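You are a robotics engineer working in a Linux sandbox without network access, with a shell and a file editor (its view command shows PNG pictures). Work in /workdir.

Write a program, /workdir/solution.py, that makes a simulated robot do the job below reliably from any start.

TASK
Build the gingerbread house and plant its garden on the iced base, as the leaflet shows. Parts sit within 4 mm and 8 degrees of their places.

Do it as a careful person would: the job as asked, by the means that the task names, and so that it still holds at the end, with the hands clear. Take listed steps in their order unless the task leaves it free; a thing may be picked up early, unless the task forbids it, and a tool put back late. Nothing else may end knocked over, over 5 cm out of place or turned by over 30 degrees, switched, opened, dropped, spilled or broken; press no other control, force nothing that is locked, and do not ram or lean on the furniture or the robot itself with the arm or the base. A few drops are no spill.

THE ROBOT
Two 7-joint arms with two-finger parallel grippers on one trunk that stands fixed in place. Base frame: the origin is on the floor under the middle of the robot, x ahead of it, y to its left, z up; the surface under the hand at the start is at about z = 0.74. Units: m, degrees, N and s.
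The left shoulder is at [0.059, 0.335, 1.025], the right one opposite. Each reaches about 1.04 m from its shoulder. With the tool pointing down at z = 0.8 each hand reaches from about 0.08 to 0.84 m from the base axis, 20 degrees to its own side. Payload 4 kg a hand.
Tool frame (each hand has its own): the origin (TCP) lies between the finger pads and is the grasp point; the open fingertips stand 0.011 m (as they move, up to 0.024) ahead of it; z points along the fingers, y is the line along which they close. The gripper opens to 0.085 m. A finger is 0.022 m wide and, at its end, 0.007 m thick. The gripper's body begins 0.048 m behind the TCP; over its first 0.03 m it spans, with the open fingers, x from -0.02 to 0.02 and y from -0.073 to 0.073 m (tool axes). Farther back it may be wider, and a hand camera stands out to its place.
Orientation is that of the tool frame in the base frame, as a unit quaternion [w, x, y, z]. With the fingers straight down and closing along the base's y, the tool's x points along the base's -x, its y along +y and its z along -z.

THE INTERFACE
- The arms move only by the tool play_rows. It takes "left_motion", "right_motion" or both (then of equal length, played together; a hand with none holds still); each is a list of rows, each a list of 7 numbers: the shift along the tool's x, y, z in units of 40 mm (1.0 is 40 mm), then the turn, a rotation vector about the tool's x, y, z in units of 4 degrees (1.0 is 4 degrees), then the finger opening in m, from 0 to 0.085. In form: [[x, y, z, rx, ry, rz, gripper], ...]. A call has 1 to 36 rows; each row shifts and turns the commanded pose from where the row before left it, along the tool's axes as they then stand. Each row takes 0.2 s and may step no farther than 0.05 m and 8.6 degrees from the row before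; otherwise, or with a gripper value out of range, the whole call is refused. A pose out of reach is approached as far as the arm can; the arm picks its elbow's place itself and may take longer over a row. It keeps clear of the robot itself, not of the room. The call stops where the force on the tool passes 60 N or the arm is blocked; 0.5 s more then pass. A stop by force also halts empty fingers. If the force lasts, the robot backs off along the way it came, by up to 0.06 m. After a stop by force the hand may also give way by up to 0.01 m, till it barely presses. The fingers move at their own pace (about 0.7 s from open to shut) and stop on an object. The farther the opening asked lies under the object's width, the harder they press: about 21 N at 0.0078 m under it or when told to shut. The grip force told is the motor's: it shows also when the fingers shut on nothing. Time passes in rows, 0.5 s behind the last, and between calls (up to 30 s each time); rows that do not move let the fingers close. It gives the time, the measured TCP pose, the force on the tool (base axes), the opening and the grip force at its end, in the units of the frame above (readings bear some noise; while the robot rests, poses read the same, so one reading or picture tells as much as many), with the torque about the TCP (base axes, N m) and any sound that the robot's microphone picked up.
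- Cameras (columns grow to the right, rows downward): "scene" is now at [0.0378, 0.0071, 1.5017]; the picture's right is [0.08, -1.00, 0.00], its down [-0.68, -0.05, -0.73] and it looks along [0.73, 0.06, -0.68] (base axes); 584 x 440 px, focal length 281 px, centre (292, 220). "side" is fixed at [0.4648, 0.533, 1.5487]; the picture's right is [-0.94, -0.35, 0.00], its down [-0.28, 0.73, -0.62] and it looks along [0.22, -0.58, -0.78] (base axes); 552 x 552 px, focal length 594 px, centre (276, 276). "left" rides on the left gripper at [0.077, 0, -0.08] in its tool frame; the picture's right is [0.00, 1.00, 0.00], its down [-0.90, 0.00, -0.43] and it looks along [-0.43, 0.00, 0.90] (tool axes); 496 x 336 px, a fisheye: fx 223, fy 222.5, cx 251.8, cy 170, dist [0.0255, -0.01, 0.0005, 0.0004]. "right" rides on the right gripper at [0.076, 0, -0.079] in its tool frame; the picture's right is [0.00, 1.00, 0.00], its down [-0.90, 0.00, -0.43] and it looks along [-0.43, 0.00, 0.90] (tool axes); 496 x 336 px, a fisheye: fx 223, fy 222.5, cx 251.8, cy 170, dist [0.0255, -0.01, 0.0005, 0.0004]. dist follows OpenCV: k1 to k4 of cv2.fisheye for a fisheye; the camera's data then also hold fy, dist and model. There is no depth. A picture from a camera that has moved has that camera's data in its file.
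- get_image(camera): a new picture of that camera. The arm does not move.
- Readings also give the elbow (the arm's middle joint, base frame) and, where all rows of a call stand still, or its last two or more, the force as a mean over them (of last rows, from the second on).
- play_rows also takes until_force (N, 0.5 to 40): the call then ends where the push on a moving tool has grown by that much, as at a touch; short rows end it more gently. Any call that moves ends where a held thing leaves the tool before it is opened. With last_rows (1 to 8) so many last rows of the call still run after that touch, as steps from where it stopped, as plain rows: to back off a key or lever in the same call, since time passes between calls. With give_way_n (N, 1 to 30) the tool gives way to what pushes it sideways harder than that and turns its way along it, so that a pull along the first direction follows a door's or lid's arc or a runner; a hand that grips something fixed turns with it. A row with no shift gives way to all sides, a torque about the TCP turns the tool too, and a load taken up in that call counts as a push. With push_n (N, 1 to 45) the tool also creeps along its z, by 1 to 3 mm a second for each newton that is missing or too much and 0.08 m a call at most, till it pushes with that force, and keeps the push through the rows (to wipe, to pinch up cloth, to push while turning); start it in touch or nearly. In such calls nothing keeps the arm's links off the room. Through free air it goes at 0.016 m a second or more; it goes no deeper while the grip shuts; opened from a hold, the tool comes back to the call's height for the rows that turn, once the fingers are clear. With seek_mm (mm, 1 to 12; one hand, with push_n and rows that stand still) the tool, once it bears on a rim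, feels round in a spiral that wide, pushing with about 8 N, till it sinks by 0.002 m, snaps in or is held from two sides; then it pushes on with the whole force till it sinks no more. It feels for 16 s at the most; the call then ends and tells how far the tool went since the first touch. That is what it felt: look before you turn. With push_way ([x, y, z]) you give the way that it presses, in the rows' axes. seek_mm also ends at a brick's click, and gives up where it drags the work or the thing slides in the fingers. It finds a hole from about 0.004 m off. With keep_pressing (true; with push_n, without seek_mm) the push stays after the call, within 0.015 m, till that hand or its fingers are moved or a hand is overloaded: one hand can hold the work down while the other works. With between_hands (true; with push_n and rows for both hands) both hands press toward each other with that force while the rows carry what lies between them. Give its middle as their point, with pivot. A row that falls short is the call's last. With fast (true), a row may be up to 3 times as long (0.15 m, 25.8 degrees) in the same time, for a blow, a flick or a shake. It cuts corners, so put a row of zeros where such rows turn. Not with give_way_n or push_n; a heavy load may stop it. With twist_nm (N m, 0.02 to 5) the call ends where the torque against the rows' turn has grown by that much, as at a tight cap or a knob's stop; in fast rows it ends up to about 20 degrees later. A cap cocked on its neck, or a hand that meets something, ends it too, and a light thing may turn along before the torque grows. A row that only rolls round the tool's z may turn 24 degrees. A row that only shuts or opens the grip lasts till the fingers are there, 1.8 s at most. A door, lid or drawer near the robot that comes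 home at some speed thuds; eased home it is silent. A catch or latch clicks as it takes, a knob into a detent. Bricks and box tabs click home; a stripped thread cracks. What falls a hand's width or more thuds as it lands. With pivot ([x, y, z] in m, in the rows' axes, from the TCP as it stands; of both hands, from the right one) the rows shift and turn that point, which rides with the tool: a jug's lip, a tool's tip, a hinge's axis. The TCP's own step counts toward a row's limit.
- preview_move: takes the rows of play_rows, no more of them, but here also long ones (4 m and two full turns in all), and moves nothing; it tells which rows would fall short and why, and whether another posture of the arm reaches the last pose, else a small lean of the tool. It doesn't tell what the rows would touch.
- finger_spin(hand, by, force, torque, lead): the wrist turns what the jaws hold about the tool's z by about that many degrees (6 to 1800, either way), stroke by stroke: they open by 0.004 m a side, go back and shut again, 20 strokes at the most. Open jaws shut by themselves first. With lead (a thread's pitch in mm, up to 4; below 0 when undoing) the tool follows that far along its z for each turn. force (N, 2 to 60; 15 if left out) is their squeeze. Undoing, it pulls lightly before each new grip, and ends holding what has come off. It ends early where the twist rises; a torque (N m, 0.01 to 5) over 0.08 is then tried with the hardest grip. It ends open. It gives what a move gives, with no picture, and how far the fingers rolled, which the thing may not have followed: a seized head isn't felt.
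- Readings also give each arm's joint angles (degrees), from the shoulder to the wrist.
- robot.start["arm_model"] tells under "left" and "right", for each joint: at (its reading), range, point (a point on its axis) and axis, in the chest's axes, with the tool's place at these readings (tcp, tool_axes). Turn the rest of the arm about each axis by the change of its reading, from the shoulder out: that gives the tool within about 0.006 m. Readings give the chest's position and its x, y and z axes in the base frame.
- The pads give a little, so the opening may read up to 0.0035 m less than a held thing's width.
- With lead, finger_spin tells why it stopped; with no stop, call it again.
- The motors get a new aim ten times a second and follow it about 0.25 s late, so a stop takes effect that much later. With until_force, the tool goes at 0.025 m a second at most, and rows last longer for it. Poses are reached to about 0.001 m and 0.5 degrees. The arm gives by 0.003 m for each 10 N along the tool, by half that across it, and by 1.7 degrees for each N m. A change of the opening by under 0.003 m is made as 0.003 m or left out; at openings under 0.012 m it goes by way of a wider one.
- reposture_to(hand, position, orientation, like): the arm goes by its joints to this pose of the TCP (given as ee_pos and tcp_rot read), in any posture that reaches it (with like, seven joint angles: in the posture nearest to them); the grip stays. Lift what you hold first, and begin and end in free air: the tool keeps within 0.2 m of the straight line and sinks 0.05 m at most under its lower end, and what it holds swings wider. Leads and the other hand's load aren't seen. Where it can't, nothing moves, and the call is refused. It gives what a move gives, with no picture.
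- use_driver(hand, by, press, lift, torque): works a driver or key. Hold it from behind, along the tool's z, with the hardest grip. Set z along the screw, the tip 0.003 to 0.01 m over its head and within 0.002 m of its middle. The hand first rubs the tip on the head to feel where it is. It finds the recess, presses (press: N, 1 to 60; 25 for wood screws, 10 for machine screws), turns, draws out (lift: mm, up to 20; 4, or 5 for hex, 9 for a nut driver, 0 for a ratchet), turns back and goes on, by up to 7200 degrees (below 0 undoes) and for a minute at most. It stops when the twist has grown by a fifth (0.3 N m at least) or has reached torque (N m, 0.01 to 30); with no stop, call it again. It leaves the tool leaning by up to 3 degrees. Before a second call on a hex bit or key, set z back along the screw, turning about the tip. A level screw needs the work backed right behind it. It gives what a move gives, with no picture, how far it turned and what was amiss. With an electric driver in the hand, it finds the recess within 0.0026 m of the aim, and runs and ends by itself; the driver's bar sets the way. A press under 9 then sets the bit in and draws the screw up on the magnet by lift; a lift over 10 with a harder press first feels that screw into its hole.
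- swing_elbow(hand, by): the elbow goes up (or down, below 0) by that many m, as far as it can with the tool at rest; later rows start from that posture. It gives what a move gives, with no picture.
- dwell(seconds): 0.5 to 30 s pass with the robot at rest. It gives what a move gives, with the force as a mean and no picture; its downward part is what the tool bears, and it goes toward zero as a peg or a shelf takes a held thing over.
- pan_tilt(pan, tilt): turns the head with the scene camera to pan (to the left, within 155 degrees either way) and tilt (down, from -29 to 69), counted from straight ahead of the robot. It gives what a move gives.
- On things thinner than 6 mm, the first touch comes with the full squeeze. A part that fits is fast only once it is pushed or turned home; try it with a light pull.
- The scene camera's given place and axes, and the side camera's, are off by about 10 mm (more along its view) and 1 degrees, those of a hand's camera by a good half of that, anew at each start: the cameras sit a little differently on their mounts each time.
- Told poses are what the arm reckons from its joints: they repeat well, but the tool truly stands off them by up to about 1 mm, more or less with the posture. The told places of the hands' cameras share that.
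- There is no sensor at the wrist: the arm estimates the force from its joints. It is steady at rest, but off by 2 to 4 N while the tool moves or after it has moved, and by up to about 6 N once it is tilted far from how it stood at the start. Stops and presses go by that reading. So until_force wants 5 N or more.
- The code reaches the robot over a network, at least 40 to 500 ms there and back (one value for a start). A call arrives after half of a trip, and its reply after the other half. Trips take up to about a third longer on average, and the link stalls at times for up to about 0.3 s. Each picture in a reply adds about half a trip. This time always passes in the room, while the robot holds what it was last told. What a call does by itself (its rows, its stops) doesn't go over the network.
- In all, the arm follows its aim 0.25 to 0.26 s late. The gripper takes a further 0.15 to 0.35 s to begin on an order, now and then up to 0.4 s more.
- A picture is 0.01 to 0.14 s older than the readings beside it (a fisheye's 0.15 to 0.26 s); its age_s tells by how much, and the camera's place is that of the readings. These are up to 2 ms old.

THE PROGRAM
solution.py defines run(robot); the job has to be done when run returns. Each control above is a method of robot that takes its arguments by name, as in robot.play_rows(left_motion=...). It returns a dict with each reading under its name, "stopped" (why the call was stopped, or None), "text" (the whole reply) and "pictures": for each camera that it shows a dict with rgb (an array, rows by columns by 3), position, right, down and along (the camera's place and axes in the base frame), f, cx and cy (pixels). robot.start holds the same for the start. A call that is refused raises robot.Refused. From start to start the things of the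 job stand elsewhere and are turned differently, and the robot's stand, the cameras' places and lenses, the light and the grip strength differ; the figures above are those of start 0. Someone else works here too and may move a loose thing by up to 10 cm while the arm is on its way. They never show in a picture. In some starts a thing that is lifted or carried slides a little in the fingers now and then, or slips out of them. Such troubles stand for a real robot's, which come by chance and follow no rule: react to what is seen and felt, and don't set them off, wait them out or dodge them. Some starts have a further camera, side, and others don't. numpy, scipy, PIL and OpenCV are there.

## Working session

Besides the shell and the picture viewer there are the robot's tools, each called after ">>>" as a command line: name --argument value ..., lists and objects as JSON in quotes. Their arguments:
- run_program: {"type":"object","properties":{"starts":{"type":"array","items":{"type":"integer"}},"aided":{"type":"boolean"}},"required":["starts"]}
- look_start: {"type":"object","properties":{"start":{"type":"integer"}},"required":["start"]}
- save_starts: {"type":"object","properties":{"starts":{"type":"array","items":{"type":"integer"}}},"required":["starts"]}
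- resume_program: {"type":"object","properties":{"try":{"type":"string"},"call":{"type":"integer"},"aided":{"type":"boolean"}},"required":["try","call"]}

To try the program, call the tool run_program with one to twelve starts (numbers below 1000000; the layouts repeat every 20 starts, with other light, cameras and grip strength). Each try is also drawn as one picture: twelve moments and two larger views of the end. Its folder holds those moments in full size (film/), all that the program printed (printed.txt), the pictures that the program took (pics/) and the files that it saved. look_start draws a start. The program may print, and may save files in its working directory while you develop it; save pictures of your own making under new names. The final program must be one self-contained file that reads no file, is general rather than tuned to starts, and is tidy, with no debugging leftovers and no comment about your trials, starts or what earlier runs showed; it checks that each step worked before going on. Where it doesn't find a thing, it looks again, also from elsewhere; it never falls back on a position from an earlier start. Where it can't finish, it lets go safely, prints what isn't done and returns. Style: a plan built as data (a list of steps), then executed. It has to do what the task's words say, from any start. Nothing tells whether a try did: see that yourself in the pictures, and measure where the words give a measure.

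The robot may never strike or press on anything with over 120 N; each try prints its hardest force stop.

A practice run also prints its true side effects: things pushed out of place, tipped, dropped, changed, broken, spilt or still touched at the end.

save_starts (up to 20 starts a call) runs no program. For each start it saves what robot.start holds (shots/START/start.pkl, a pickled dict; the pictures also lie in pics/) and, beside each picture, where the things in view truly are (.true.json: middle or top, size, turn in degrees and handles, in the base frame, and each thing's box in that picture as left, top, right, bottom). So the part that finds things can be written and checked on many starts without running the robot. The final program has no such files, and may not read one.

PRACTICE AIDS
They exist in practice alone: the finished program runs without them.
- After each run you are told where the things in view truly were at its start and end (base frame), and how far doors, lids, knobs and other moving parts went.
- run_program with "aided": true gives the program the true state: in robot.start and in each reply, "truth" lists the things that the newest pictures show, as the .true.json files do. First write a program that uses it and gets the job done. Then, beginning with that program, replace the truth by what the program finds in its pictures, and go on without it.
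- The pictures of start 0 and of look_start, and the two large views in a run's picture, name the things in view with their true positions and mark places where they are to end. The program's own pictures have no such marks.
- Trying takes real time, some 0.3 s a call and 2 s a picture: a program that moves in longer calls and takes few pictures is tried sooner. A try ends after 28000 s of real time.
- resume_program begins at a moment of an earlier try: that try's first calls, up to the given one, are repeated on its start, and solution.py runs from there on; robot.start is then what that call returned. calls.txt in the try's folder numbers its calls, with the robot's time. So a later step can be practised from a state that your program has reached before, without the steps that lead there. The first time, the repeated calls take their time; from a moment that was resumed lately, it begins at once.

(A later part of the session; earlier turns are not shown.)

```bash
cd /workdir; ls; ls dev runs; cat dev/lib1.py; cat dev/trav.py; cat dev/e7.py
```

```text
dev
pics
runs
shots
solution.py
start0
truth_all.txt
v
dev:
ba1.py
cal3_left.npy
cal3_right.npy
e1.py
e2.py
e3.py
e4.py
e5.py
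e6.py
e7.py
g1.py
g2.py
lib0.py
lib1.py
trav.py
view.py

runs:
002_start0
003_start0
004_start3
005_start1
006_start0
007_start0
008_start0
008_start1
008_start2
008_start3
008_start4
008_start5
import math, pickle, time
import numpy as np, cv2
from scipy.spatial.transform import Rotation as Rot

def quat_R(q):
    return Rot.from_quat([q[1], q[2], q[3], q[0]]).as_matrix()
def Rx(d): return Rot.from_euler('x', d, degrees=True).as_matrix()
def Ry(d): return Rot.from_euler('y', d, degrees=True).as_matrix()
def Rz(d): return Rot.from_euler('z', d, degrees=True).as_matrix()
DOWN = np.diag([-1.0, 1.0, -1.0])
def down(yaw=0): return Rz(yaw) @ DOWN
def V(*a): return np.array(a,float)
Z=V(0,0,1)

class Bot:
    def __init__(s, robot):
        s.r = robot; s.last = robot.start; s.shots = []
        s.g = {h: min(0.085, robot.start[h+'_grip_width']) for h in ('left','right')}
        s.cmd = {h: s.pose(h) for h in ('left','right')}
    def pose(s, h):
        return np.array(s.last[h+'_ee_pos']), quat_R(s.last[h+'_tcp_rot'])
    def rows(s, h, pts, g, step=0.04, turn=7.0):
        p, R = s.cmd[h]; out = []
        for p1, R1 in pts:
            p1 = np.array(p1, float)
            rv = Rot.from_matrix(R.T @ R1).as_rotvec()
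            n = max(1, int(math.ceil(max(np.linalg.norm(p1-p)/step, np.degrees(np.linalg.norm(rv))/turn)-1e-6)))
            d = (p1-p)/n; dR = Rot.from_rotvec(rv/n).as_matrix()
            for i in range(n):
                out.append([*map(float, R.T@d/0.04), *map(float, np.degrees(rv/n)/4), float(g)])
                R = R @ dR
            p = p1
        return out
    def go(s, h, p, R=None, g=None, step=0.04, turn=8.0, via=(), tag='', **kw):
        if R is None: R = s.cmd[h][1]
        if g is None: g = s.g[h]
        s.g[h] = g
        rows = s.rows(h, list(via)+[(p, R)], g, step, turn)
        for i in range(0, len(rows), 36):
            s.last = s.r.play_rows(**{h+'_motion': rows[i:i+36]}, **kw)
            if s.last['stopped']: break
        q, Q = s.pose(h)
        s.cmd[h]=(np.array(p,float),R)
        er=np.degrees(Rot.from_matrix(Q@R.T).as_rotvec())
        if s.last['stopped'] or np.linalg.norm(q-p)>0.004 or np.linalg.norm(er)>2: s.cmd[h]=(q,Q)
        extra=[l for l in s.last['text'].split('\n') if not l.startswith(('time','left_','right_','chest','head','left joints','right joints'))]
        print(f"[{s.last['time']:.1f}] {tag} {h} {np.round(p,4)} err {np.round((q-p)*1000,1)} rot {np.round(er,1)} F {s.last[h+'_ft_force']} w {s.last[h+'_grip_width']} gf {s.last[h+'_grip_force']} stop {s.last['stopped']} {extra or ''}")
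        return s.last
    def settle(s,h,p,R):
        for i in range(3):
            q,Q=s.pose(h)
            if np.linalg.norm((q-p)[:2])<0.0004: break
            c,C=s.cmd[h]; s.cmd[h]=(c+0.7*(q-c),C)
            s.go(h,p,R,tag='settle')
    def grip(s, h, g):
        s.g[h] = g
        s.last = s.r.play_rows(**{h+'_motion': [[0,0,0,0,0,0,g]]})
        print(f"[{s.last['time']:.1f}] grip {h} {g} w {s.last[h+'_grip_width']} gf {s.last[h+'_grip_force']} F {s.last[h+'_ft_force']} pos {s.last[h+'_ee_pos']}")
        return s.last
    def shot(s, cam, tag=''):
        r = s.r.get_image(camera=cam)
        pic = r['pictures'][cam]
        rec = dict(pic); rec['tag'] = tag; rec['cam'] = cam
        rec['state'] = {k: v for k, v in s.last.items() if k not in ('pictures','text','arm_model')}
        rec['truth'] = r.get('truth')
        s.shots.append(rec)
        return r
    def dump(s): pickle.dump(s.shots, open('shots.pkl','wb'))
B=V(0.653,-0.01,0.764); SG={'left':1,'right':-1}; yaw={'left':0,'right':0}
def travel(b,h,p,R,y,z=0.91,g=None):
    c,C=b.cmd[h]; sh=V(0.059,0.335*SG[h],0)
    def lift(q):
        q=V(q[0],q[1],max(z,q[2])); d=(q-sh)[:2]; n=np.linalg.norm(d)
        if n>0.68: q[:2]=sh[:2]+d*0.68/n
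        return q
    a,e=lift(c),lift(p); via=[(a,C)]
    k=int(abs(y-yaw[h])//100)
    for i in range(k):
        t=(i+1)/(k+1); via.append((a+(e-a)*t,down(yaw[h]+(y-yaw[h])*t)))
    via.append((e,R)); yaw[h]=y
    b.go(h,p,R,via=via,g=g,tag='travel')
def park(b,h): travel(b,h,V(0.48,SG[h]*0.36,1.0),down(0),0)
def near(b,p):
    t=[x for x in b.last.get('truth',{}).get('things',[]) if 'board' not in x['name']] if isinstance(b.last.get('truth'),dict) else b.last.get('truth')
    x=min(t,key=lambda x:np.linalg.norm(V(*x['centre'])[:2]-p[:2])); return x['name'],x['centre'],x['yaw'],x['tilt']
def run(robot):
    b = Bot(robot)
    try: job(b)
    finally: b.dump()
def things(b):
    t=b.last.get('truth'); t=t['things'] if isinstance(t,dict) else t
    return [x for x in t if 'board' not in x['name']]
def job(b):
    prev={'t':things(b)}
    def held(h,name,tag):
        p,R=b.pose(h)
        t=[x for x in things(b) if name in x['name']]
        if not t: print('   HELD',name,tag,'none'); return
        x=min(t,key=lambda x:np.linalg.norm(V(*x['centre'])-p))
        print('   HELD',name,h,tag,np.round(R.T@(V(*x['centre'])-p)*1000).tolist(),x['yaw'],x['tilt'],'w',b.last[h+'_grip_width'],'gf',b.last[h+'_grip_force'])
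        cur=things(b)
        for y in cur:
            if y is x: continue
            d=min([np.linalg.norm(V(*y['centre'])-V(*o['centre'])) for o in prev['t'] if o['name']==y['name']]+[9])
            if d>0.0015: print('   MOVED',y['name'],y['centre'],y['yaw'],y['tilt'],'by',round(d,4))
        prev['t']=cur
    def pick(h,p,R,y,op,close,up=0.03,tag=''):
        travel(b,h,p+Z*0.045-V(0.004,0,0)*(p[0]>0.78),R,y,g=op)
        b.go(h,p,R,step=0.01,tag='down'); b.settle(h,p,R); held(h,tag,'before')
        b.grip(h,close); held(h,tag,'gripped')
        b.go(h,p+Z*up-V(0.002,0,0)*(p[0]>0.78),R,step=0.006,tag='lift'); held(h,tag,'lifted')
    def place(h,p,R,y,above,op,tag='',out=None):
        travel(b,h,p+Z*above,R,y,z=0.94); b.settle(h,p+Z*above,R); held(h,tag,'over')
        b.go(h,p-Z*0.001,R,step=0.0015,until_force=6,tag='insert'); held(h,tag,'in')
        b.grip(h,op); 
        c,C=b.cmd[h]; b.go(h,c+(Z if out is None else out)*0.045,C,step=0.015,tag='leave'); held(h,tag,'left')
    park(b,'left'); park(b,'right')
    for h in ('left','right'):
        s=SG[h]; y=-0.01+s*0.245
        pick(h,V(0.723,y,0.793),down(90*s),90*s,0.028,0.003,tag='wall')
        place(h,B+V(0,s*0.04,0.045),down(0),0,0.012,0.02,tag='wall'); park(b,h)
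    for h,x in (('right',0.04),('left',-0.04)):
        s=SG[h]; y=-0.01+s*0.245; R=Rx(-12*s)@down(90*s)
        pick(h,V(0.793,y,0.748)+Ry(-3.5)@V(0,0,0.068),Ry(-3.5)@R,90*s,0.028,0.003,tag='gable')
        place(h,B+V(x,0,0.068),R,90*s,0.052,0.02,tag='gable'); park(b,h)
    for h in ('left','right'):
        s=SG[h]; y=-0.01+s*0.245
        pick(h,V(0.648,y,0.748+0.031),down(0),0,0.035,0.0135,tag='roof')
        T=Rx(-35*s)
        place(h,B+V(0,0,0.0885)+T@V(0,s*0.0335,0.031),T@down(90*s),90*s,0.02,0.032,tag='roof',out=T@Z); park(b,h)
    h='right'; s=-1; R=Rx(25)@down(-90)
    off=-R[:,2]*0.0235   # from the stick's middle to the TCP
    pick(h,V(0.799,-0.01,0.764)+Ry(-10)@off,Ry(-10)@R,-90,0.026,0.009,tag='stick')
    Q=Rz(-90)
    place(h,B+V(0,0,0.0967)+Q@off,Q@R,-180,0.02,0.026,tag='stick'); park(b,h)
    for h,y,hole,z,kind in (('left',0.251,(60,96.5),0.7905,'tree'),('right',-0.25,(60,-97),0.7905,'tree'),('right',0.155,(0,-97),0.7905,'tree'),
                   ('left',0.203,(-78,30),0.8,'lolli'),('right',-0.31,(-78,-30),0.8,'lolli'),('left',0.299,(-20,96.5),0.794,'toad'),('right',-0.19,(-70,-90),0.794,'toad')):
        s=SG[h]
        if kind=='lolli':
            L=DOWN.T@Ry(-15)@DOWN; R0=down(90*s)@L; R1=down(0)@L; y0,y1=90*s,0; k=0.012
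        else: R0=R1=down(270*s); y0=y1=270*s; k=0
        pick(h,V(0.568,y,z)-k*R0[:,2],R0,y0,0.036,dict(tree=0.0185,lolli=0.016,toad=0.017)[kind],tag=kind)
        place(h,V(B[0]+hole[0]/1000,B[1]+hole[1]/1000,z)-k*R1[:,2],R1,y1,0.02,0.034,tag=kind)
        if y!=-0.25: park(b,h)
```

```bash
cd /workdir; cat dev/view.py; cat dev/ba1.py; cat runs/008_start5/printed.txt | cut -c1-220 | head -150
```

```text
import pickle, numpy as np, cv2
def project(pic, P):
    P=np.atleast_2d(P)-pic['position']
    X=P@pic['right'];Y=P@pic['down'];Z=P@pic['along']
    if pic.get('model')=='fisheye':
        r=np.hypot(X,Y); th=np.arctan2(r,Z); k=pic['dist']; t2=th*th
        td=th*(1+t2*(k[0]+t2*(k[1]+t2*(k[2]+t2*k[3])))); s=td/np.maximum(r,1e-12)
        return np.c_[pic['cx']+pic['f']*X*s, pic['cy']+pic['fy']*Y*s]
    return np.c_[pic['cx']+pic['f']*X/Z, pic['cy']+pic['f']*Y/Z]
def rays(pic, uv):
    uv=np.atleast_2d(np.array(uv,float))
    x=(uv[:,0]-pic['cx'])/pic['f']; y=(uv[:,1]-pic['cy'])/pic.get('fy',pic['f'])
    if pic.get('model')=='fisheye':
        td=np.hypot(x,y); th=td.copy(); k=pic['dist']
        for _ in range(8):
            t2=th*th; th=td/(1+t2*(k[0]+t2*(k[1]+t2*(k[2]+t2*k[3]))))
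        s=np.sin(th)/np.maximum(td,1e-12); v=np.c_[x*s,y*s,np.cos(th)]
    else:
        v=np.c_[x,y,np.ones_like(x)]; v/=np.linalg.norm(v,axis=1)[:,None]
    return v@np.array([pic['right'],pic['down'],pic['along']])
def rectify(pic, o, u, v, w, h, res):
    """o: top-left point; u: picture right, v: picture down"""
    a,b=np.meshgrid(np.arange(int(w/res))*res,np.arange(int(h/res))*res)
    P=np.array(o)+a[...,None]*np.array(u)+b[...,None]*np.array(v)
    uv=project(pic,P.reshape(-1,3)).reshape(a.shape+(2,)).astype(np.float32)
    return cv2.remap(pic['rgb'],uv[...,0],uv[...,1],cv2.INTER_CUBIC)
def save(name,im): cv2.imwrite('/workdir/v/'+name,im[:,:,::-1] if im.ndim==3 else im)
def up(im,k): return cv2.resize(im,None,fx=k,fy=k,interpolation=cv2.INTER_CUBIC)
def load(run): return pickle.load(open(f'/workdir/runs/{run}/shots.pkl','rb'))
def grid(ims,n):
    H=max(i.shape[0] for i in ims);W=max(i.shape[1] for i in ims)
    ims=[np.pad(i,((0,H-i.shape[0]),(0,W-i.shape[1]),(0,0))) for i in ims]
    while len(ims)%n: ims.append(np.zeros_like(ims[0]))
    return np.vstack([np.hstack(ims[i:i+n]) for i in range(0,len(ims),n)])
def tri(obs):
    A=np.zeros((3,3));b=np.zeros(3)
    for pic,uv in obs:
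        d=rays(pic,uv)[0];M=np.eye(3)-np.outer(d,d);A+=M;b+=M@pic['position']
    return np.linalg.solve(A,b)
def onz(pic,uv,z):
    d=rays(pic,uv); return pic['position']+d*((z-pic['position'][2])/d[:,2])[:,None]
from view import *
from scipy.spatial.transform import Rotation as Rot
from scipy.optimize import least_squares
S=load('004_start3')
H0=np.array([[0.713,0.087],[0.633,0.087],[0.713,-0.107],[0.653,-0.107],[0.583,-0.100],[0.575,0.02],[0.575,-0.04]])
def corr(pic,x):
    M=np.array([pic['right'],pic['down'],pic['along']]).T
    u,_,vt=np.linalg.svd(M);M=u@vt
    q=dict(pic); q['position']=pic['position']+M@x[:3]; N=M@Rot.from_rotvec(x[3:6]).as_matrix()
    q['right'],q['down'],q['along']=N.T; return q
def holes(pic,H,z):
    out=[]
    for k,h in enumerate(H):
        uv=project(pic,[*h,z])[0]
        if not(10<uv[0]<486 and 8<uv[1]<328): continue
        res=0.0002;w=0.03
        im=rectify(pic,[h[0]+w/2,h[1]+w/2,z],[0,-1,0],[-1,0,0],w,w,res).astype(float).mean(2)
        bg=np.percentile(im,70)
        m=(im<bg*0.68).astype(np.uint8)
        n,l,st,c=cv2.connectedComponentsWithStats(m)
        for j in range(1,n):
            x,y,ww,hh,a=st[j]
            if 22<ww<45 and 22<hh<45 and a>0.68*ww*hh and x>0 and y>0 and x+ww<149 and y+hh<149:
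                P=[h[0]+w/2-c[j][1]*res,h[1]+w/2-c[j][0]*res,z]
                out.append((k,project(pic,P)[0],2*np.sqrt(a/np.pi)*res)); break
    return out
if __name__=='__main__':
  for cam,idx in (('left',list(range(0,24))),('right',list(range(32,56)))):
    obs=[(i,k,uv,d) for i in idx for k,uv,d in holes(S[i],H0,0.763)]
    print(len(obs),np.median([o[3] for o in obs]))
    def f(x):
        H=x[7:].reshape(-1,2);P={i:corr(S[i],x[:6]) for i in idx}
        return np.concatenate([project(P[i],[*H[k],x[6]])[0]-uv for i,k,uv,d in obs])
    r=least_squares(f,np.r_[np.zeros(6),0.763,H0.ravel()],loss='soft_l1',f_scale=0.5,x_scale=0.001)
    x=r.x; print(cam,np.round(x[:3]*1000,2),np.round(np.degrees(x[3:6]),2),x[6],np.sqrt(np.mean(r.fun**2)))
    print(np.round((x[7:].reshape(-1,2)-[0.653,-0.01])*1000,2).tolist())
    e=r.fun.reshape(-1,2)
    print([ (i,np.round(np.mean([e[j] for j,o in enumerate(obs) if o[0]==i],0),2).tolist()) for i in idx if any(o[0]==i for o in obs)])
    np.save(f'cal3_{cam}.npy',x)
[1.8] travel left [0.48 0.36 1.  ] err [-0.2  0.4 -0.5] rot [-0.1  0.1  0. ] F [0.7, -3.2, 1.7] w 0.0852 gf 0.0 stop None 
[4.2] travel right [ 0.48 -0.36  1.  ] err [ 0.3 -0.1 -0.2] rot [ 0.1  0.  -0.1] F [1.0, 0.9, -0.1] w 0.0852 gf 0.0 stop None 
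[8.4] travel left [0.723 0.235 0.838] err [ 0.4 -0.4  0.1] rot [0.  0.2 0. ] F [0.5, -0.9, 2.5] w 0.0276 gf 0.1 stop None 
[10.0] down left [0.723 0.235 0.793] err [-0.4 -0.1 -0.1] rot [0.  0.2 0. ] F [1.3, -1.4, 1.4] w 0.0276 gf 0.0 stop None 
[10.9] settle left [0.723 0.235 0.793] err [-0.4 -0.3 -0.3] rot [ 0.   0.2 -0.2] F [1.4, -1.4, 1.4] w 0.0276 gf 0.1 stop None 
[11.7] settle left [0.723 0.235 0.793] err [ 0.5  0.8 -0.3] rot [0.  0.2 0. ] F [2.1, -1.5, 0.7] w 0.0276 gf 0.0 stop None 
[12.5] settle left [0.723 0.235 0.793] err [-0.4 -0.7  1.1] rot [ 0.   0.2 -0.2] F [0.1, -1.3, 0.2] w 0.0276 gf 0.0 stop None 
   HELD wall left before [-1.0, -0.0, 21.0] -90.0 0 w 0.0276 gf 0.0
[14.0] grip left 0.003 w 0.0064 gf 34.9 F [1.2, -1.9, 1.8] pos [0.7226, 0.2344, 0.7937]
   HELD wall left gripped [489.0, -2.0, 21.0] -90.0 0 w 0.0064 gf 34.9
   MOVED gingerbread wall [-10.303, -8.096, -59.975] -90.0 1 by 9
[15.7] lift left [0.723 0.235 0.823] err [ 0.3 -0.2  0.6] rot [-0.2  0.  -0.2] F [0.5, -2.2, 0.3] w 0.0064 gf 35.0 stop None 
   HELD wall left lifted [490.0, -1.0, 52.0] -90.0 0 w 0.0064 gf 35.0
[20.1] travel left [0.653 0.03  0.821] err [ 0.1 -0.1  0.5] rot [0.  0.  0.1] F [2.5, -2.2, 2.1] w 0.0064 gf 35.2 stop None 
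   HELD wall left over [-69.0, -285.0, 48.0] -90.0 0 w 0.0064 gf 35.2
[22.5] insert left [0.653 0.03  0.808] err [-0.3  0.   0.6] rot [0.  0.  0.1] F [1.5, -1.1, 2.6] w 0.0064 gf 34.9 stop None 
   HELD wall left in [-70.0, -285.0, 36.0] -90.0 0 w 0.0064 gf 34.9
[24.0] grip left 0.02 w 0.02 gf 0.0 F [1.5, -0.9, 2.8] pos [0.6526, 0.03, 0.8087]
[25.2] leave left [0.653 0.03  0.853] err [-0.4 -0.4  1. ] rot [0. 0. 0.] F [0.6, -1.0, 2.2] w 0.02 gf 0.0 stop None 
   HELD wall left left [-70.0, -285.0, 81.0] -90.0 0 w 0.02 gf 0.0
[28.4] travel left [0.48 0.36 1.  ] err [-0.6  0.   0.4] rot [-0.1 -0.1  0.1] F [0.9, -1.5, 1.8] w 0.02 gf 0.0 stop None 
[32.9] travel right [ 0.723 -0.255  0.838] err [0.7 0.7 0.1] rot [-0.   0.2 -0. ] F [0.2, 0.1, 0.9] w 0.0279 gf 0.0 stop None 
[34.5] down right [ 0.723 -0.255  0.793] err [ 0.2  0.2 -0.1] rot [ 0.1  0.2 -0. ] F [-0.4, -0.7, 0.6] w 0.0279 gf 0.1 stop None 
   HELD wall right before [-0.0, -0.0, 20.0] -90.0 0 w 0.0279 gf 0.1
[36.6] grip right 0.003 w 0.0064 gf 35.4 F [-0.6, -0.5, 0.8] pos [0.7231, -0.2545, 0.793]
   HELD wall right gripped [-7927.0, -10768.0, 60803.0] -90.0 1 w 0.0064 gf 35.4
   MOVED gingerbread wall [-13.303, -8.095, -59.975] -90.0 1 by 3.0
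[38.2] lift right [ 0.723 -0.255  0.823] err [ 0.2  0.1 -0. ] rot [ 0.1  0.1 -0. ] F [1.1, -0.1, -0.1] w 0.0064 gf 35.8 stop None 
   HELD wall right lifted [-7927.0, -10940.0, 60802.0] -90.0 1 w 0.0064 gf 35.8
[42.6] travel right [ 0.653 -0.05   0.821] err [ 0.2  0.4 -0.2] rot [0.1 0.  0. ] F [0.4, 1.4, -1.2] w 0.0064 gf 34.8 stop None 
[43.4] settle right [ 0.653 -0.05   0.821] err [ 0.2  0.5 -0.3] rot [0.1 0.  0. ] F [0.4, 1.4, -0.9] w 0.0064 gf 34.7 stop None 
[44.3] settle right [ 0.653 -0.05   0.821] err [ 0.2 -0.4 -0.2] rot [0.1 0.  0. ] F [0.7, 1.5, -1.0] w 0.0064 gf 34.7 stop None 
[45.1] settle right [ 0.653 -0.05   0.821] err [ 0.2 -0.2  0.3] rot [0.1 0.  0. ] F [1.1, 1.2, -0.7] w 0.0064 gf 35.2 stop None 
   HELD wall right over [10956.0, -8167.0, 60780.0] -90.0 1 w 0.0064 gf 35.2
[47.5] insert right [ 0.653 -0.05   0.808] err [-0.2  0.6  0.5] rot [0.1 0.  0. ] F [0.2, 1.4, 2.1] w 0.0064 gf 35.6 stop None 
   HELD wall right in [10956.0, -8168.0, 60767.0] -90.0 1 w 0.0064 gf 35.6
[48.8] grip right 0.02 w 0.02 gf 0.0 F [0.0, 1.6, 2.0] pos [0.6527, -0.0505, 0.8087]
[50.0] leave right [ 0.653 -0.05   0.853] err [-0.1  0.2  0.5] rot [0.1 0.  0. ] F [0.8, -0.5, 0.9] w 0.02 gf 0.0 stop None 
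   HELD wall right left [10956.0, -8168.0, 60812.0] -90.0 1 w 0.02 gf 0.0
[53.3] travel right [ 0.48 -0.36  1.  ] err [-0.4 -0.8  0.5] rot [ 0.1 -0.1  0. ] F [0.4, 0.6, 0.8] w 0.02 gf 0.1 stop None 
[57.3] travel right [ 0.7848 -0.255   0.8609] err [-0.   0.1  0.5] rot [-0.1  0.2 -0. ] F [2.1, 2.1, 0.9] w 0.0279 gf 0.1 stop None 
[59.0] down right [ 0.7888 -0.255   0.8159] err [-0.6  0.3  0.2] rot [0.  0.1 0.1] F [1.5, 1.2, 2.8] w 0.0279 gf 0.0 stop None 
[59.8] settle right [ 0.7888 -0.255   0.8159] err [-0.3  0.2  0.4] rot [0.  0.1 0.1] F [1.9, 0.9, 2.4] w 0.0279 gf 0.1 stop None 
[60.6] settle right [ 0.7888 -0.255   0.8159] err [0.4 0.2 0.3] rot [0.  0.1 0.1] F [1.5, 0.7, 2.1] w 0.0279 gf 0.2 stop None 
[61.5] settle right [ 0.7888 -0.255   0.8159] err [ 0.7 -0.8  0.3] rot [0.  0.1 0.1] F [2.1, 1.2, 1.7] w 0.0279 gf 0.1 stop None 
   HELD gable right before [-4.0, 2.0, 24.0] -90.0 0 w 0.0279 gf 0.1
[63.5] grip right 0.003 w 0.0029 gf 29.9 F [2.1, 1.2, 1.7] pos [0.7893, -0.2558, 0.8161]
   HELD gable right gripped [475.0, 3.0, 126.0] -90.0 0 w 0.0029 gf 29.9
   MOVED gingerbread gable [-14.306, -8.094, -59.956] -90.0 3 by 9
[65.3] lift right [ 0.7868 -0.255   0.8459] err [ 0.6 -0.8  0.3] rot [0.  0.1 0.1] F [0.8, -0.6, -1.1] w 0.0029 gf 29.8 stop None 
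   HELD gable right lifted [469.0, 3.0, 155.0] -90.0 0 w 0.0029 gf 29.8
[68.3] travel right [ 0.693 -0.01   0.884] err [-0.4 -1.1  0.2] rot [-0.1 -0.1  0.1] F [0.8, 1.2, 0.4] w 0.0029 gf 29.9 stop None 
[69.2] settle right [ 0.693 -0.01   0.884] err [-0.  -0.4  0.4] rot [ 0.1 -0.3  0.1] F [0.4, 0.6, -0.4] w 0.0029 gf 30.7 stop None 
   HELD gable right over [220.0, 100.0, 142.0] -90.0 0 w 0.0029 gf 30.7
[77.0] insert right [ 0.693 -0.01   0.831] err [ 0.5 -0.1  1.5] rot [ 0.1 -0.1  0.1] F [1.9, -0.5, 2.0] w 0.0029 gf 30.2 stop None 
   HELD gable right in [231.0, 100.0, 91.0] -90.0 0 w 0.0029 gf 30.2
[78.2] grip right 0.02 w 0.02 gf 0.0 F [1.9, -0.4, 2.2] pos [0.6935, -0.0101, 0.8325]
[79.5] leave right [ 0.693 -0.01   0.876] err [ 0.5 -0.4  1.7] rot [ 0.1 -0.1  0.1] F [-0.1, 0.5, -0.5] w 0.02 gf 0.1 stop None 
   HELD gable right left [222.0, 100.0, 135.0] -90.0 0 w 0.02 gf 0.1
[83.1] travel right [ 0.48 -0.36  1.  ] err [ 1.4 -0.3  1.9] rot [0.  0.1 0.2] F [0.5, 0.7, -1.1] w 0.02 gf 0.0 stop None 
[87.4] travel left [0.7848 0.235  0.8609] err [ 0.2 -0.2 -0.1] rot [-0.   0.1  0.2] F [1.6, -1.8, 0.9] w 0.0279 gf 0.2 stop None 
[89.1] down left [0.7888 0.235  0.8159] err [-0.6  0.2 -0.1] rot [-0.   0.1  0.2] F [1.0, -1.8, 1.6] w 0.0279 gf 0.0 stop None 
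[89.9] settle left [0.7888 0.235  0.8159] err [-0.1  0.3  0.2] rot [-0.   0.1  0.2] F [0.5, -1.9, 2.4] w 0.0279 gf 0.0 stop None 
   HELD gable left before [-5.0, -3.0, 24.0] -90.0 0 w 0.0279 gf 0.0
   MOVED gingerbread leaflet [0.98, 0.042, 0.873] -89.0 0 by 9
[92.0] grip left 0.003 w 0.006 gf 34.6 F [0.3, -1.7, 2.4] pos [0.7885, 0.2353, 0.8162]
   HELD gable left gripped [-5.0, -1.0, 24.0] -90.0 3 w 0.006 gf 34.6
[93.8] lift left [0.7868 0.235  0.8459] err [0.6 0.2 0.3] rot [-0.   0.1  0.2] F [1.0, -1.8, 1.1] w 0.006 gf 34.8 stop None 
   HELD gable left lifted [-5.0, -1.0, 24.0] -90.0 3 w 0.006 gf 34.8
[96.9] travel left [ 0.613 -0.01   0.884] err [ 0.8 -0.4  1.1] rot [-0.1 -0.1  0.1] F [1.1, -2.2, 3.1] w 0.006 gf 34.2 stop None 
[97.7] settle left [ 0.613 -0.01   0.884] err [-0.2 -0.2 -0.5] rot [-0.   0.   0.1] F [1.6, -0.1, 1.0] w 0.006 gf 34.1 stop None 
   HELD gable left over [-4.0, -0.0, 24.0] -90.0 0 w 0.006 gf 34.1
   MOVED iced base [0.653, -0.01, 0.759] -90.0 0 by 9
[105.5] insert left [ 0.613 -0.01   0.831] err [-0.1  0.5  1.5] rot [-0.   0.   0.1] F [0.6, -1.2, 2.6] w 0.006 gf 34.8 stop None 
   HELD gable left in [-5.0, -0.0, 24.0] -90.0 0 w 0.006 gf 34.8
[106.8] grip left 0.02 w 0.02 gf 0.1 F [0.9, -1.2, 2.7] pos [0.6129, -0.0093, 0.8324]
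[108.0] leave left [ 0.613 -0.01   0.876] err [-0.4  0.2  1.4] rot [-0.  -0.2  0.1] F [0.0, -0.9, 2.2] w 0.02 gf 0.0 stop None 
   HELD gable left left [-14.0, -0.0, 68.0] -90.0 0 w 0.02 gf 0.0
[111.4] travel left [0.48 0.36 1.  ] err [-0.4  0.8  1.9] rot [ 0.1 -0.1 -0.2] F [2.4, -1.1, 1.4] w 0.02 gf 0.0 stop None 
[114.6] travel left [0.648 0.235 0.824] err [-0.1  0.5  1.3] rot [ 0.2  0.  -0.2] F [2.9, -1.5, 2.2] w 0.0348 gf 0.1 stop None 
[116.2] down left [0.648 0.235 0.779] err [0.  1.  0.8] rot [ 0.2  0.  -0.2] F [1.7, -2.4, 2.8] w 0.0348 gf 0.1 stop None 
[117.0] settle left [0.648 0.235 0.779] err [ 0.  -0.2  1. ] rot [ 0.2  0.  -0.2] F [2.1, -2.0, 2.1] w 0.0348 gf 0.1 stop None 
   HELD roof left before [0.0, 0.0, 21.0] 0.0 0 w 0.0348 gf 0.1
[118.4] grip left 0.0135 w 0.0175 gf 15.7 F [1.8, -1.9, 2.2] pos [0.648, 0.2348, 0.78]
   HELD roof left gripped [0.0, 0.0, 21.0] 0.0 0 w 0.0175 gf 15.7
[120.1] lift left [0.648 0.235 0.809] err [-0.9  0.1  0.7] rot [ 0.2  0.  -0.2] F [0.6, -0.3, 0.4] w 0.0175 gf 15.6 stop None 
   HELD roof left lifted [0.0, -0.0, 21.0] 0.0 0 w 0.0175 gf 15.6
[124.3] travel left [0.653  0.0352 0.8787] err [ 0.4 -0.   0.7] rot [-0.1  0.   0. ] F [0.7, -1.3, 1.8] w 0.0175 gf 14.9 stop None 
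[125.1] settle left [0.653  0.0352 0.8787] err [-0.3 -0.2  0. ] rot [ 0.1  0.1 -0.1] F [1.1, -1.1, 2.8] w 0.0175 gf 15.7 stop None 
   HELD roof left over [2.0, -0.0, 20.0] 90.0 35 w 0.0175 gf 15.7
[128.5] insert left [0.653  0.0352 0.8577] err [-0.3  0.9  1.3] rot [-0.1  0.2  0. ] F [0.3, -0.4, 5.1] w 0.0175 gf 15.6 stop None 
   HELD roof left in [2.0, -0.0, 21.0] 90.0 35 w 0.0175 gf 15.6
[129.8] grip left 0.032 w 0.0324 gf 0.0 F [0.6, -2.2, 2.7] pos [0.6525, 0.0365, 0.8568]
[131.0] leave left [0.653  0.061  0.8945] err [-0.9  0.5 -0.1] rot [-0.1  0.2  0. ] F [0.8, -1.4, 2.1] w 0.0324 gf 0.0 stop None 
   HELD roof left left [-17.0, -14.0, 111.0] 76.0 22 w 0.0324 gf 0.0
   MOVED gingerbread gable [0.567, -0.011, 0.769] -90.0 100 by 0.0603
[134.4] travel left [0.48 0.36 1.  ] err [-0.5  1.   0.1] rot [0.2 0.  0.1] F [0.9, -1.5, 1.6] w 0.0324 gf 0.0 stop None 
[137.6] travel right [ 0.648 -0.255  0.824] err [ 0.7 -0.1  2. ] rot [-0.1  0.1  0.1] F [0.1, -0.3, 0.7] w 0.0348 gf 0.2 stop None 
[139.2] down right [ 0.648 -0.255  0.779] err [ 0.5 -0.9  1.5] rot [-0.1  0.1  0.1] F [0.6, -0.1, 2.1] w 0.0348 gf 0.0 stop None 
[140.1] settle right [ 0.648 -0.255  0.779] err [0.6 0.4 0.2] rot [-0.1  0.1  0.1] F [1.2, 0.1, 1.9] w 0.0348 gf 0.1 stop None 
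[140.9] settle right [ 0.648 -0.255  0.779] err [-0.3 -0.8  0.4] rot [-0.1  0.1  0.1] F [1.5, 0.8, 1.8] w 0.0348 gf 0.0 stop None 
[141.7] settle right [ 0.648 -0.255  0.779] err [0.7 0.5 0.3] rot [-0.1  0.1  0.1] F [0.9, 0.7, 1.0] w 0.0348 gf 0.0 stop None 
   HELD roof right before [1.0, -0.0, 20.0] 0.0 0 w 0.0348 gf 0.0
[143.1] grip right 0.0135 w 0.0175 gf 15.5 F [1.1, 0.9, 1.2] pos [0.6487, -0.2546, 0.7792]
   HELD roof right gripped [1.0, -0.0, 19.0] 0.0 0 w 0.0175 gf 15.5
[144.8] lift right [ 0.648 -0.255  0.809] err [ 0.3 -0.1  0.4] rot [-0.1  0.1  0.1] F [0.7, 2.2, -0.9] w 0.0175 gf 16.6 stop None 
   HELD roof right lifted [0.0, 0.0, 19.0] 0.0 0 w 0.0175 gf 16.6
[149.0] travel right [ 0.653  -0.0552  0.8787] err [-0.1  0.5  0.9] rot [-0.   0.1  0.4] F [1.4, 1.1, 1.2] w 0.0175 gf 15.6 stop None 
[149.8] settle right [ 0.653  -0.0552  0.8787] err [-0.2 -0.6 -1. ] rot [-0.1  0.2  0.5] F [0.8, 0.9, 1.1] w 0.0175 gf 16.2 stop None 
[150.6] settle right [ 0.653  -0.0552  0.8787] err [-0.2  0.7  0.3] rot [-0.2  0.1  0.4] F [1.0, 0.7, 0.9] w 0.0175 gf 15.8 stop None 
[151.4] settle right [ 0.653  -0.0552  0.8787] err [-0.1 -0.6  0.3] rot [-0.1  0.2  0.5] F [1.2, 1.1, 0.8] w 0.0175 gf 15.4 stop None 
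   HELD roof right over [1.0, 0.0, 20.0] -90.0 35 w 0.0175 gf 15.4
[154.9] insert right [ 0.653  -0.0552  0.8577] err [ 0.1 -1.  -0.9] rot [-0.1  0.2  0.5] F [1.2, 0.7, 2.9] w 0.0175 gf 16.0 stop None 
   HELD roof right in [1.0, 0.0, 20.0] -90.0 35 w 0.0175 gf 16.0
[156.1] grip right 0.032 w 0.0316 gf 0.1 F [1.2, 0.7, 3.3] pos [0.6532, -0.0562, 0.857]
[157.3] leave right [ 0.653  -0.081   0.8945] err [ 0.3 -1.  -0.2] rot [-0.2  0.   0.3] F [2.2, 2.1, 1.1] w 0.0316 gf 0.0 stop None 
   HELD roof right left [-25.0, 1.0, 107.0] -84.0 1 w 0.0316 gf 0.0
[160.8] travel right [ 0.48 -0.36  1.  ] err [ 0.6 -1.5  0.3] rot [ 0.1 -0.1  0. ] F [-0.6, 1.6, 0.6] w 0.0316 gf 0.1 stop None 
[165.8] travel right [ 0.7913 -0.0199  0.83  ] err [ 0.7 -1.   0.3] rot [ 0.1 -0.2  0.2] F [1.4, 1.1, -0.2] w 0.0264 gf 0.1 stop None 
[168.2] down right [ 0.7953 -0.0199  0.785 ] err [-0.7 -0.5  0.1] rot [ 0.1 -0.2  0.2] F [1.3, 0.1, 1.4] w 0.0264 gf 0.1 stop None 
[169.0] settle right [ 0.7953 -0.0199  0.785 ] err [ 0.7 -0.6 -0.9] rot [ 0.1 -0.2  0.2] F [1.5, 0.0, 1.0] w 0.0264 gf 0.0 stop None 
[170.0] settle right [ 0.7953 -0.0199  0.785 ] err [-0.1 -0.2  0.8] rot [ 0.1 -0.2  0.2] F [1.0, 0.7, -0.1] w 0.0264 gf 0.1 stop None 
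   HELD stick right before [-0.0, -0.0, 24.0] 0.0 9 w 0.0264 gf 0.1
[171.2] grip right 0.009 w 0.012 gf 13.8 F [0.8, 0.5, 0.1] pos [0.7949, -0.0204, 0.785]
   HELD stick right gripped [0.0, 0.0, 24.0] 0.0 8 w 0.012 gf 13.8
[173.0] lift right [ 0.7933 -0.0199  0.815 ] err [-0.3  0.2  0.3] rot [ 0.1 -0.2  0.2] F [1.1, 1.1, -0.5] w 0.012 gf 13.9 stop None 
   HELD stick right lifted [0.0, 0.0, 24.0] 0.0 8 w 0.012 gf 13.9
[177.4] travel right [ 0.6431 -0.01    0.902 ] err [-0.6 -0.5 -0.3] rot [-0.  -0.2  0.1] F [-1.1, -0.9, -1.1] w 0.012 gf 13.2 stop None 
[178.2] settle right [ 0.6431 -0.01    0.902 ] err [-0.2  0.1 -0.1] rot [-0.  -0.1  0.1] F [-1.5, -0.7, -0.8] w 0.012 gf 13.4 stop None 
   HELD stick right over [-0.0, 0.0, 24.0] -90.0 19 w 0.012 gf 13.4
[181.6] insert right [ 0.6431 -0.01    0.881 ] err [ 0.4  0.3 -0.8] rot [-0.  -0.1  0.1] F [0.0, -0.1, -0.5] w 0.012 gf 13.9 stop None 
   HELD stick right in [-0.0, -1.0, 23.0] -90.0 19 w 0.012 gf 13.9
[182.9] grip right 0.026 w 0.026 gf 0.0 F [-0.1, -0.1, -0.2] pos [0.6435, -0.0097, 0.8804]
[184.1] leave right [ 0.6431 -0.01    0.926 ] err [ 0.5  0.4 -0.2] rot [-0.  -0.1  0.1] F [0.4, -1.5, -0.9] w 0.026 gf 0.0 stop None 
   HELD stick right left [-49.0, -5.0, 125.0] -91.0 33 w 0.026 gf 0.0
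[190.0] travel right [ 0.48 -0.36  1.  ] err [ 0.2 -0.2  0. ] rot [-0.1  0.  -0.1] F [0.7, 0.9, 1.1] w 0.026 gf 0.1 stop None 
[199.0] travel left [0.568  0.251  0.8355] err [-0.7  1.5  0.1] rot [-0.1 -0.1  0.2] F [0.2, -0.6, 3.0] w 0.0364 gf 0.1 stop None 
[200.7] down left [0.568  0.251  0.7905] err [-0.6  0.8 -0.3] rot [0. 0. 0.] F [2.4, 0.8, 1.3] w 0.0364 gf 0.1 stop None 
[201.5] settle left [0.568  0.251  0.7905] err [-0.8  0.3  0.8] rot [-0.1 -0.1  0. ] F [1.6, -0.8, 1.2] w 0.0364 gf 0.1 stop None 
[202.3] settle left [0.568  0.251  0.7905] err [ 0.1  0.6 -0.2] rot [-0.1 -0.1  0. ] F [1.5, -0.5, 1.7] w 0.0364 gf 0.1 stop None 
[203.2] settle left [0.568  0.251  0.7905] err [0.1 0.5 0. ] rot [-0.1 -0.1  0. ] F [1.8, -0.6, 1.6] w 0.0364 gf 0.1 stop None 
   HELD tree left before [-0.0, -0.0, 11.0] -90.0 0 w 0.0364 gf 0.1
[204.9] grip left 0.0185 w 0.022 gf 13.4 F [1.6, -0.6, 1.4] pos [0.5682, 0.2515, 0.7905]
   HELD tree left gripped [-0.0, 1.0, 10.0] -90.0 0 w 0.022 gf 13.4
[206.5] lift left [0.568  0.251  0.8205] err [ 0.  -0.8  0. ] rot [-0.1 -0.1  0. ] F [0.5, -1.6, 2.3] w 0.022 gf 13.6 stop None 
   HELD tree left lifted [-0.0, 1.0, 10.0] -90.0 0 w 0.022 gf 13.6
[209.9] travel left [0.713  0.0865 0.8105] err [-0.2 -0.2 -1.1] rot [-0.1 -0.1  0. ] F [0.0, -1.4, 2.1] w 0.022 gf 13.4 stop None 
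   HELD tree left over [-0.0, 0.0, 9.0] -90.0 0 w 0.022 gf 13.4
[213.3] insert left [0.713  0.0865 0.7895] err [-0.   0.2  0.3] rot [-0.1 -0.1  0. ] F [1.3, -1.1, 4.2] w 0.022 gf 13.9 stop None 
   HELD tree left in [-1.0, 1.0, 10.0] -90.0 0 w 0.022 gf 13.9
```

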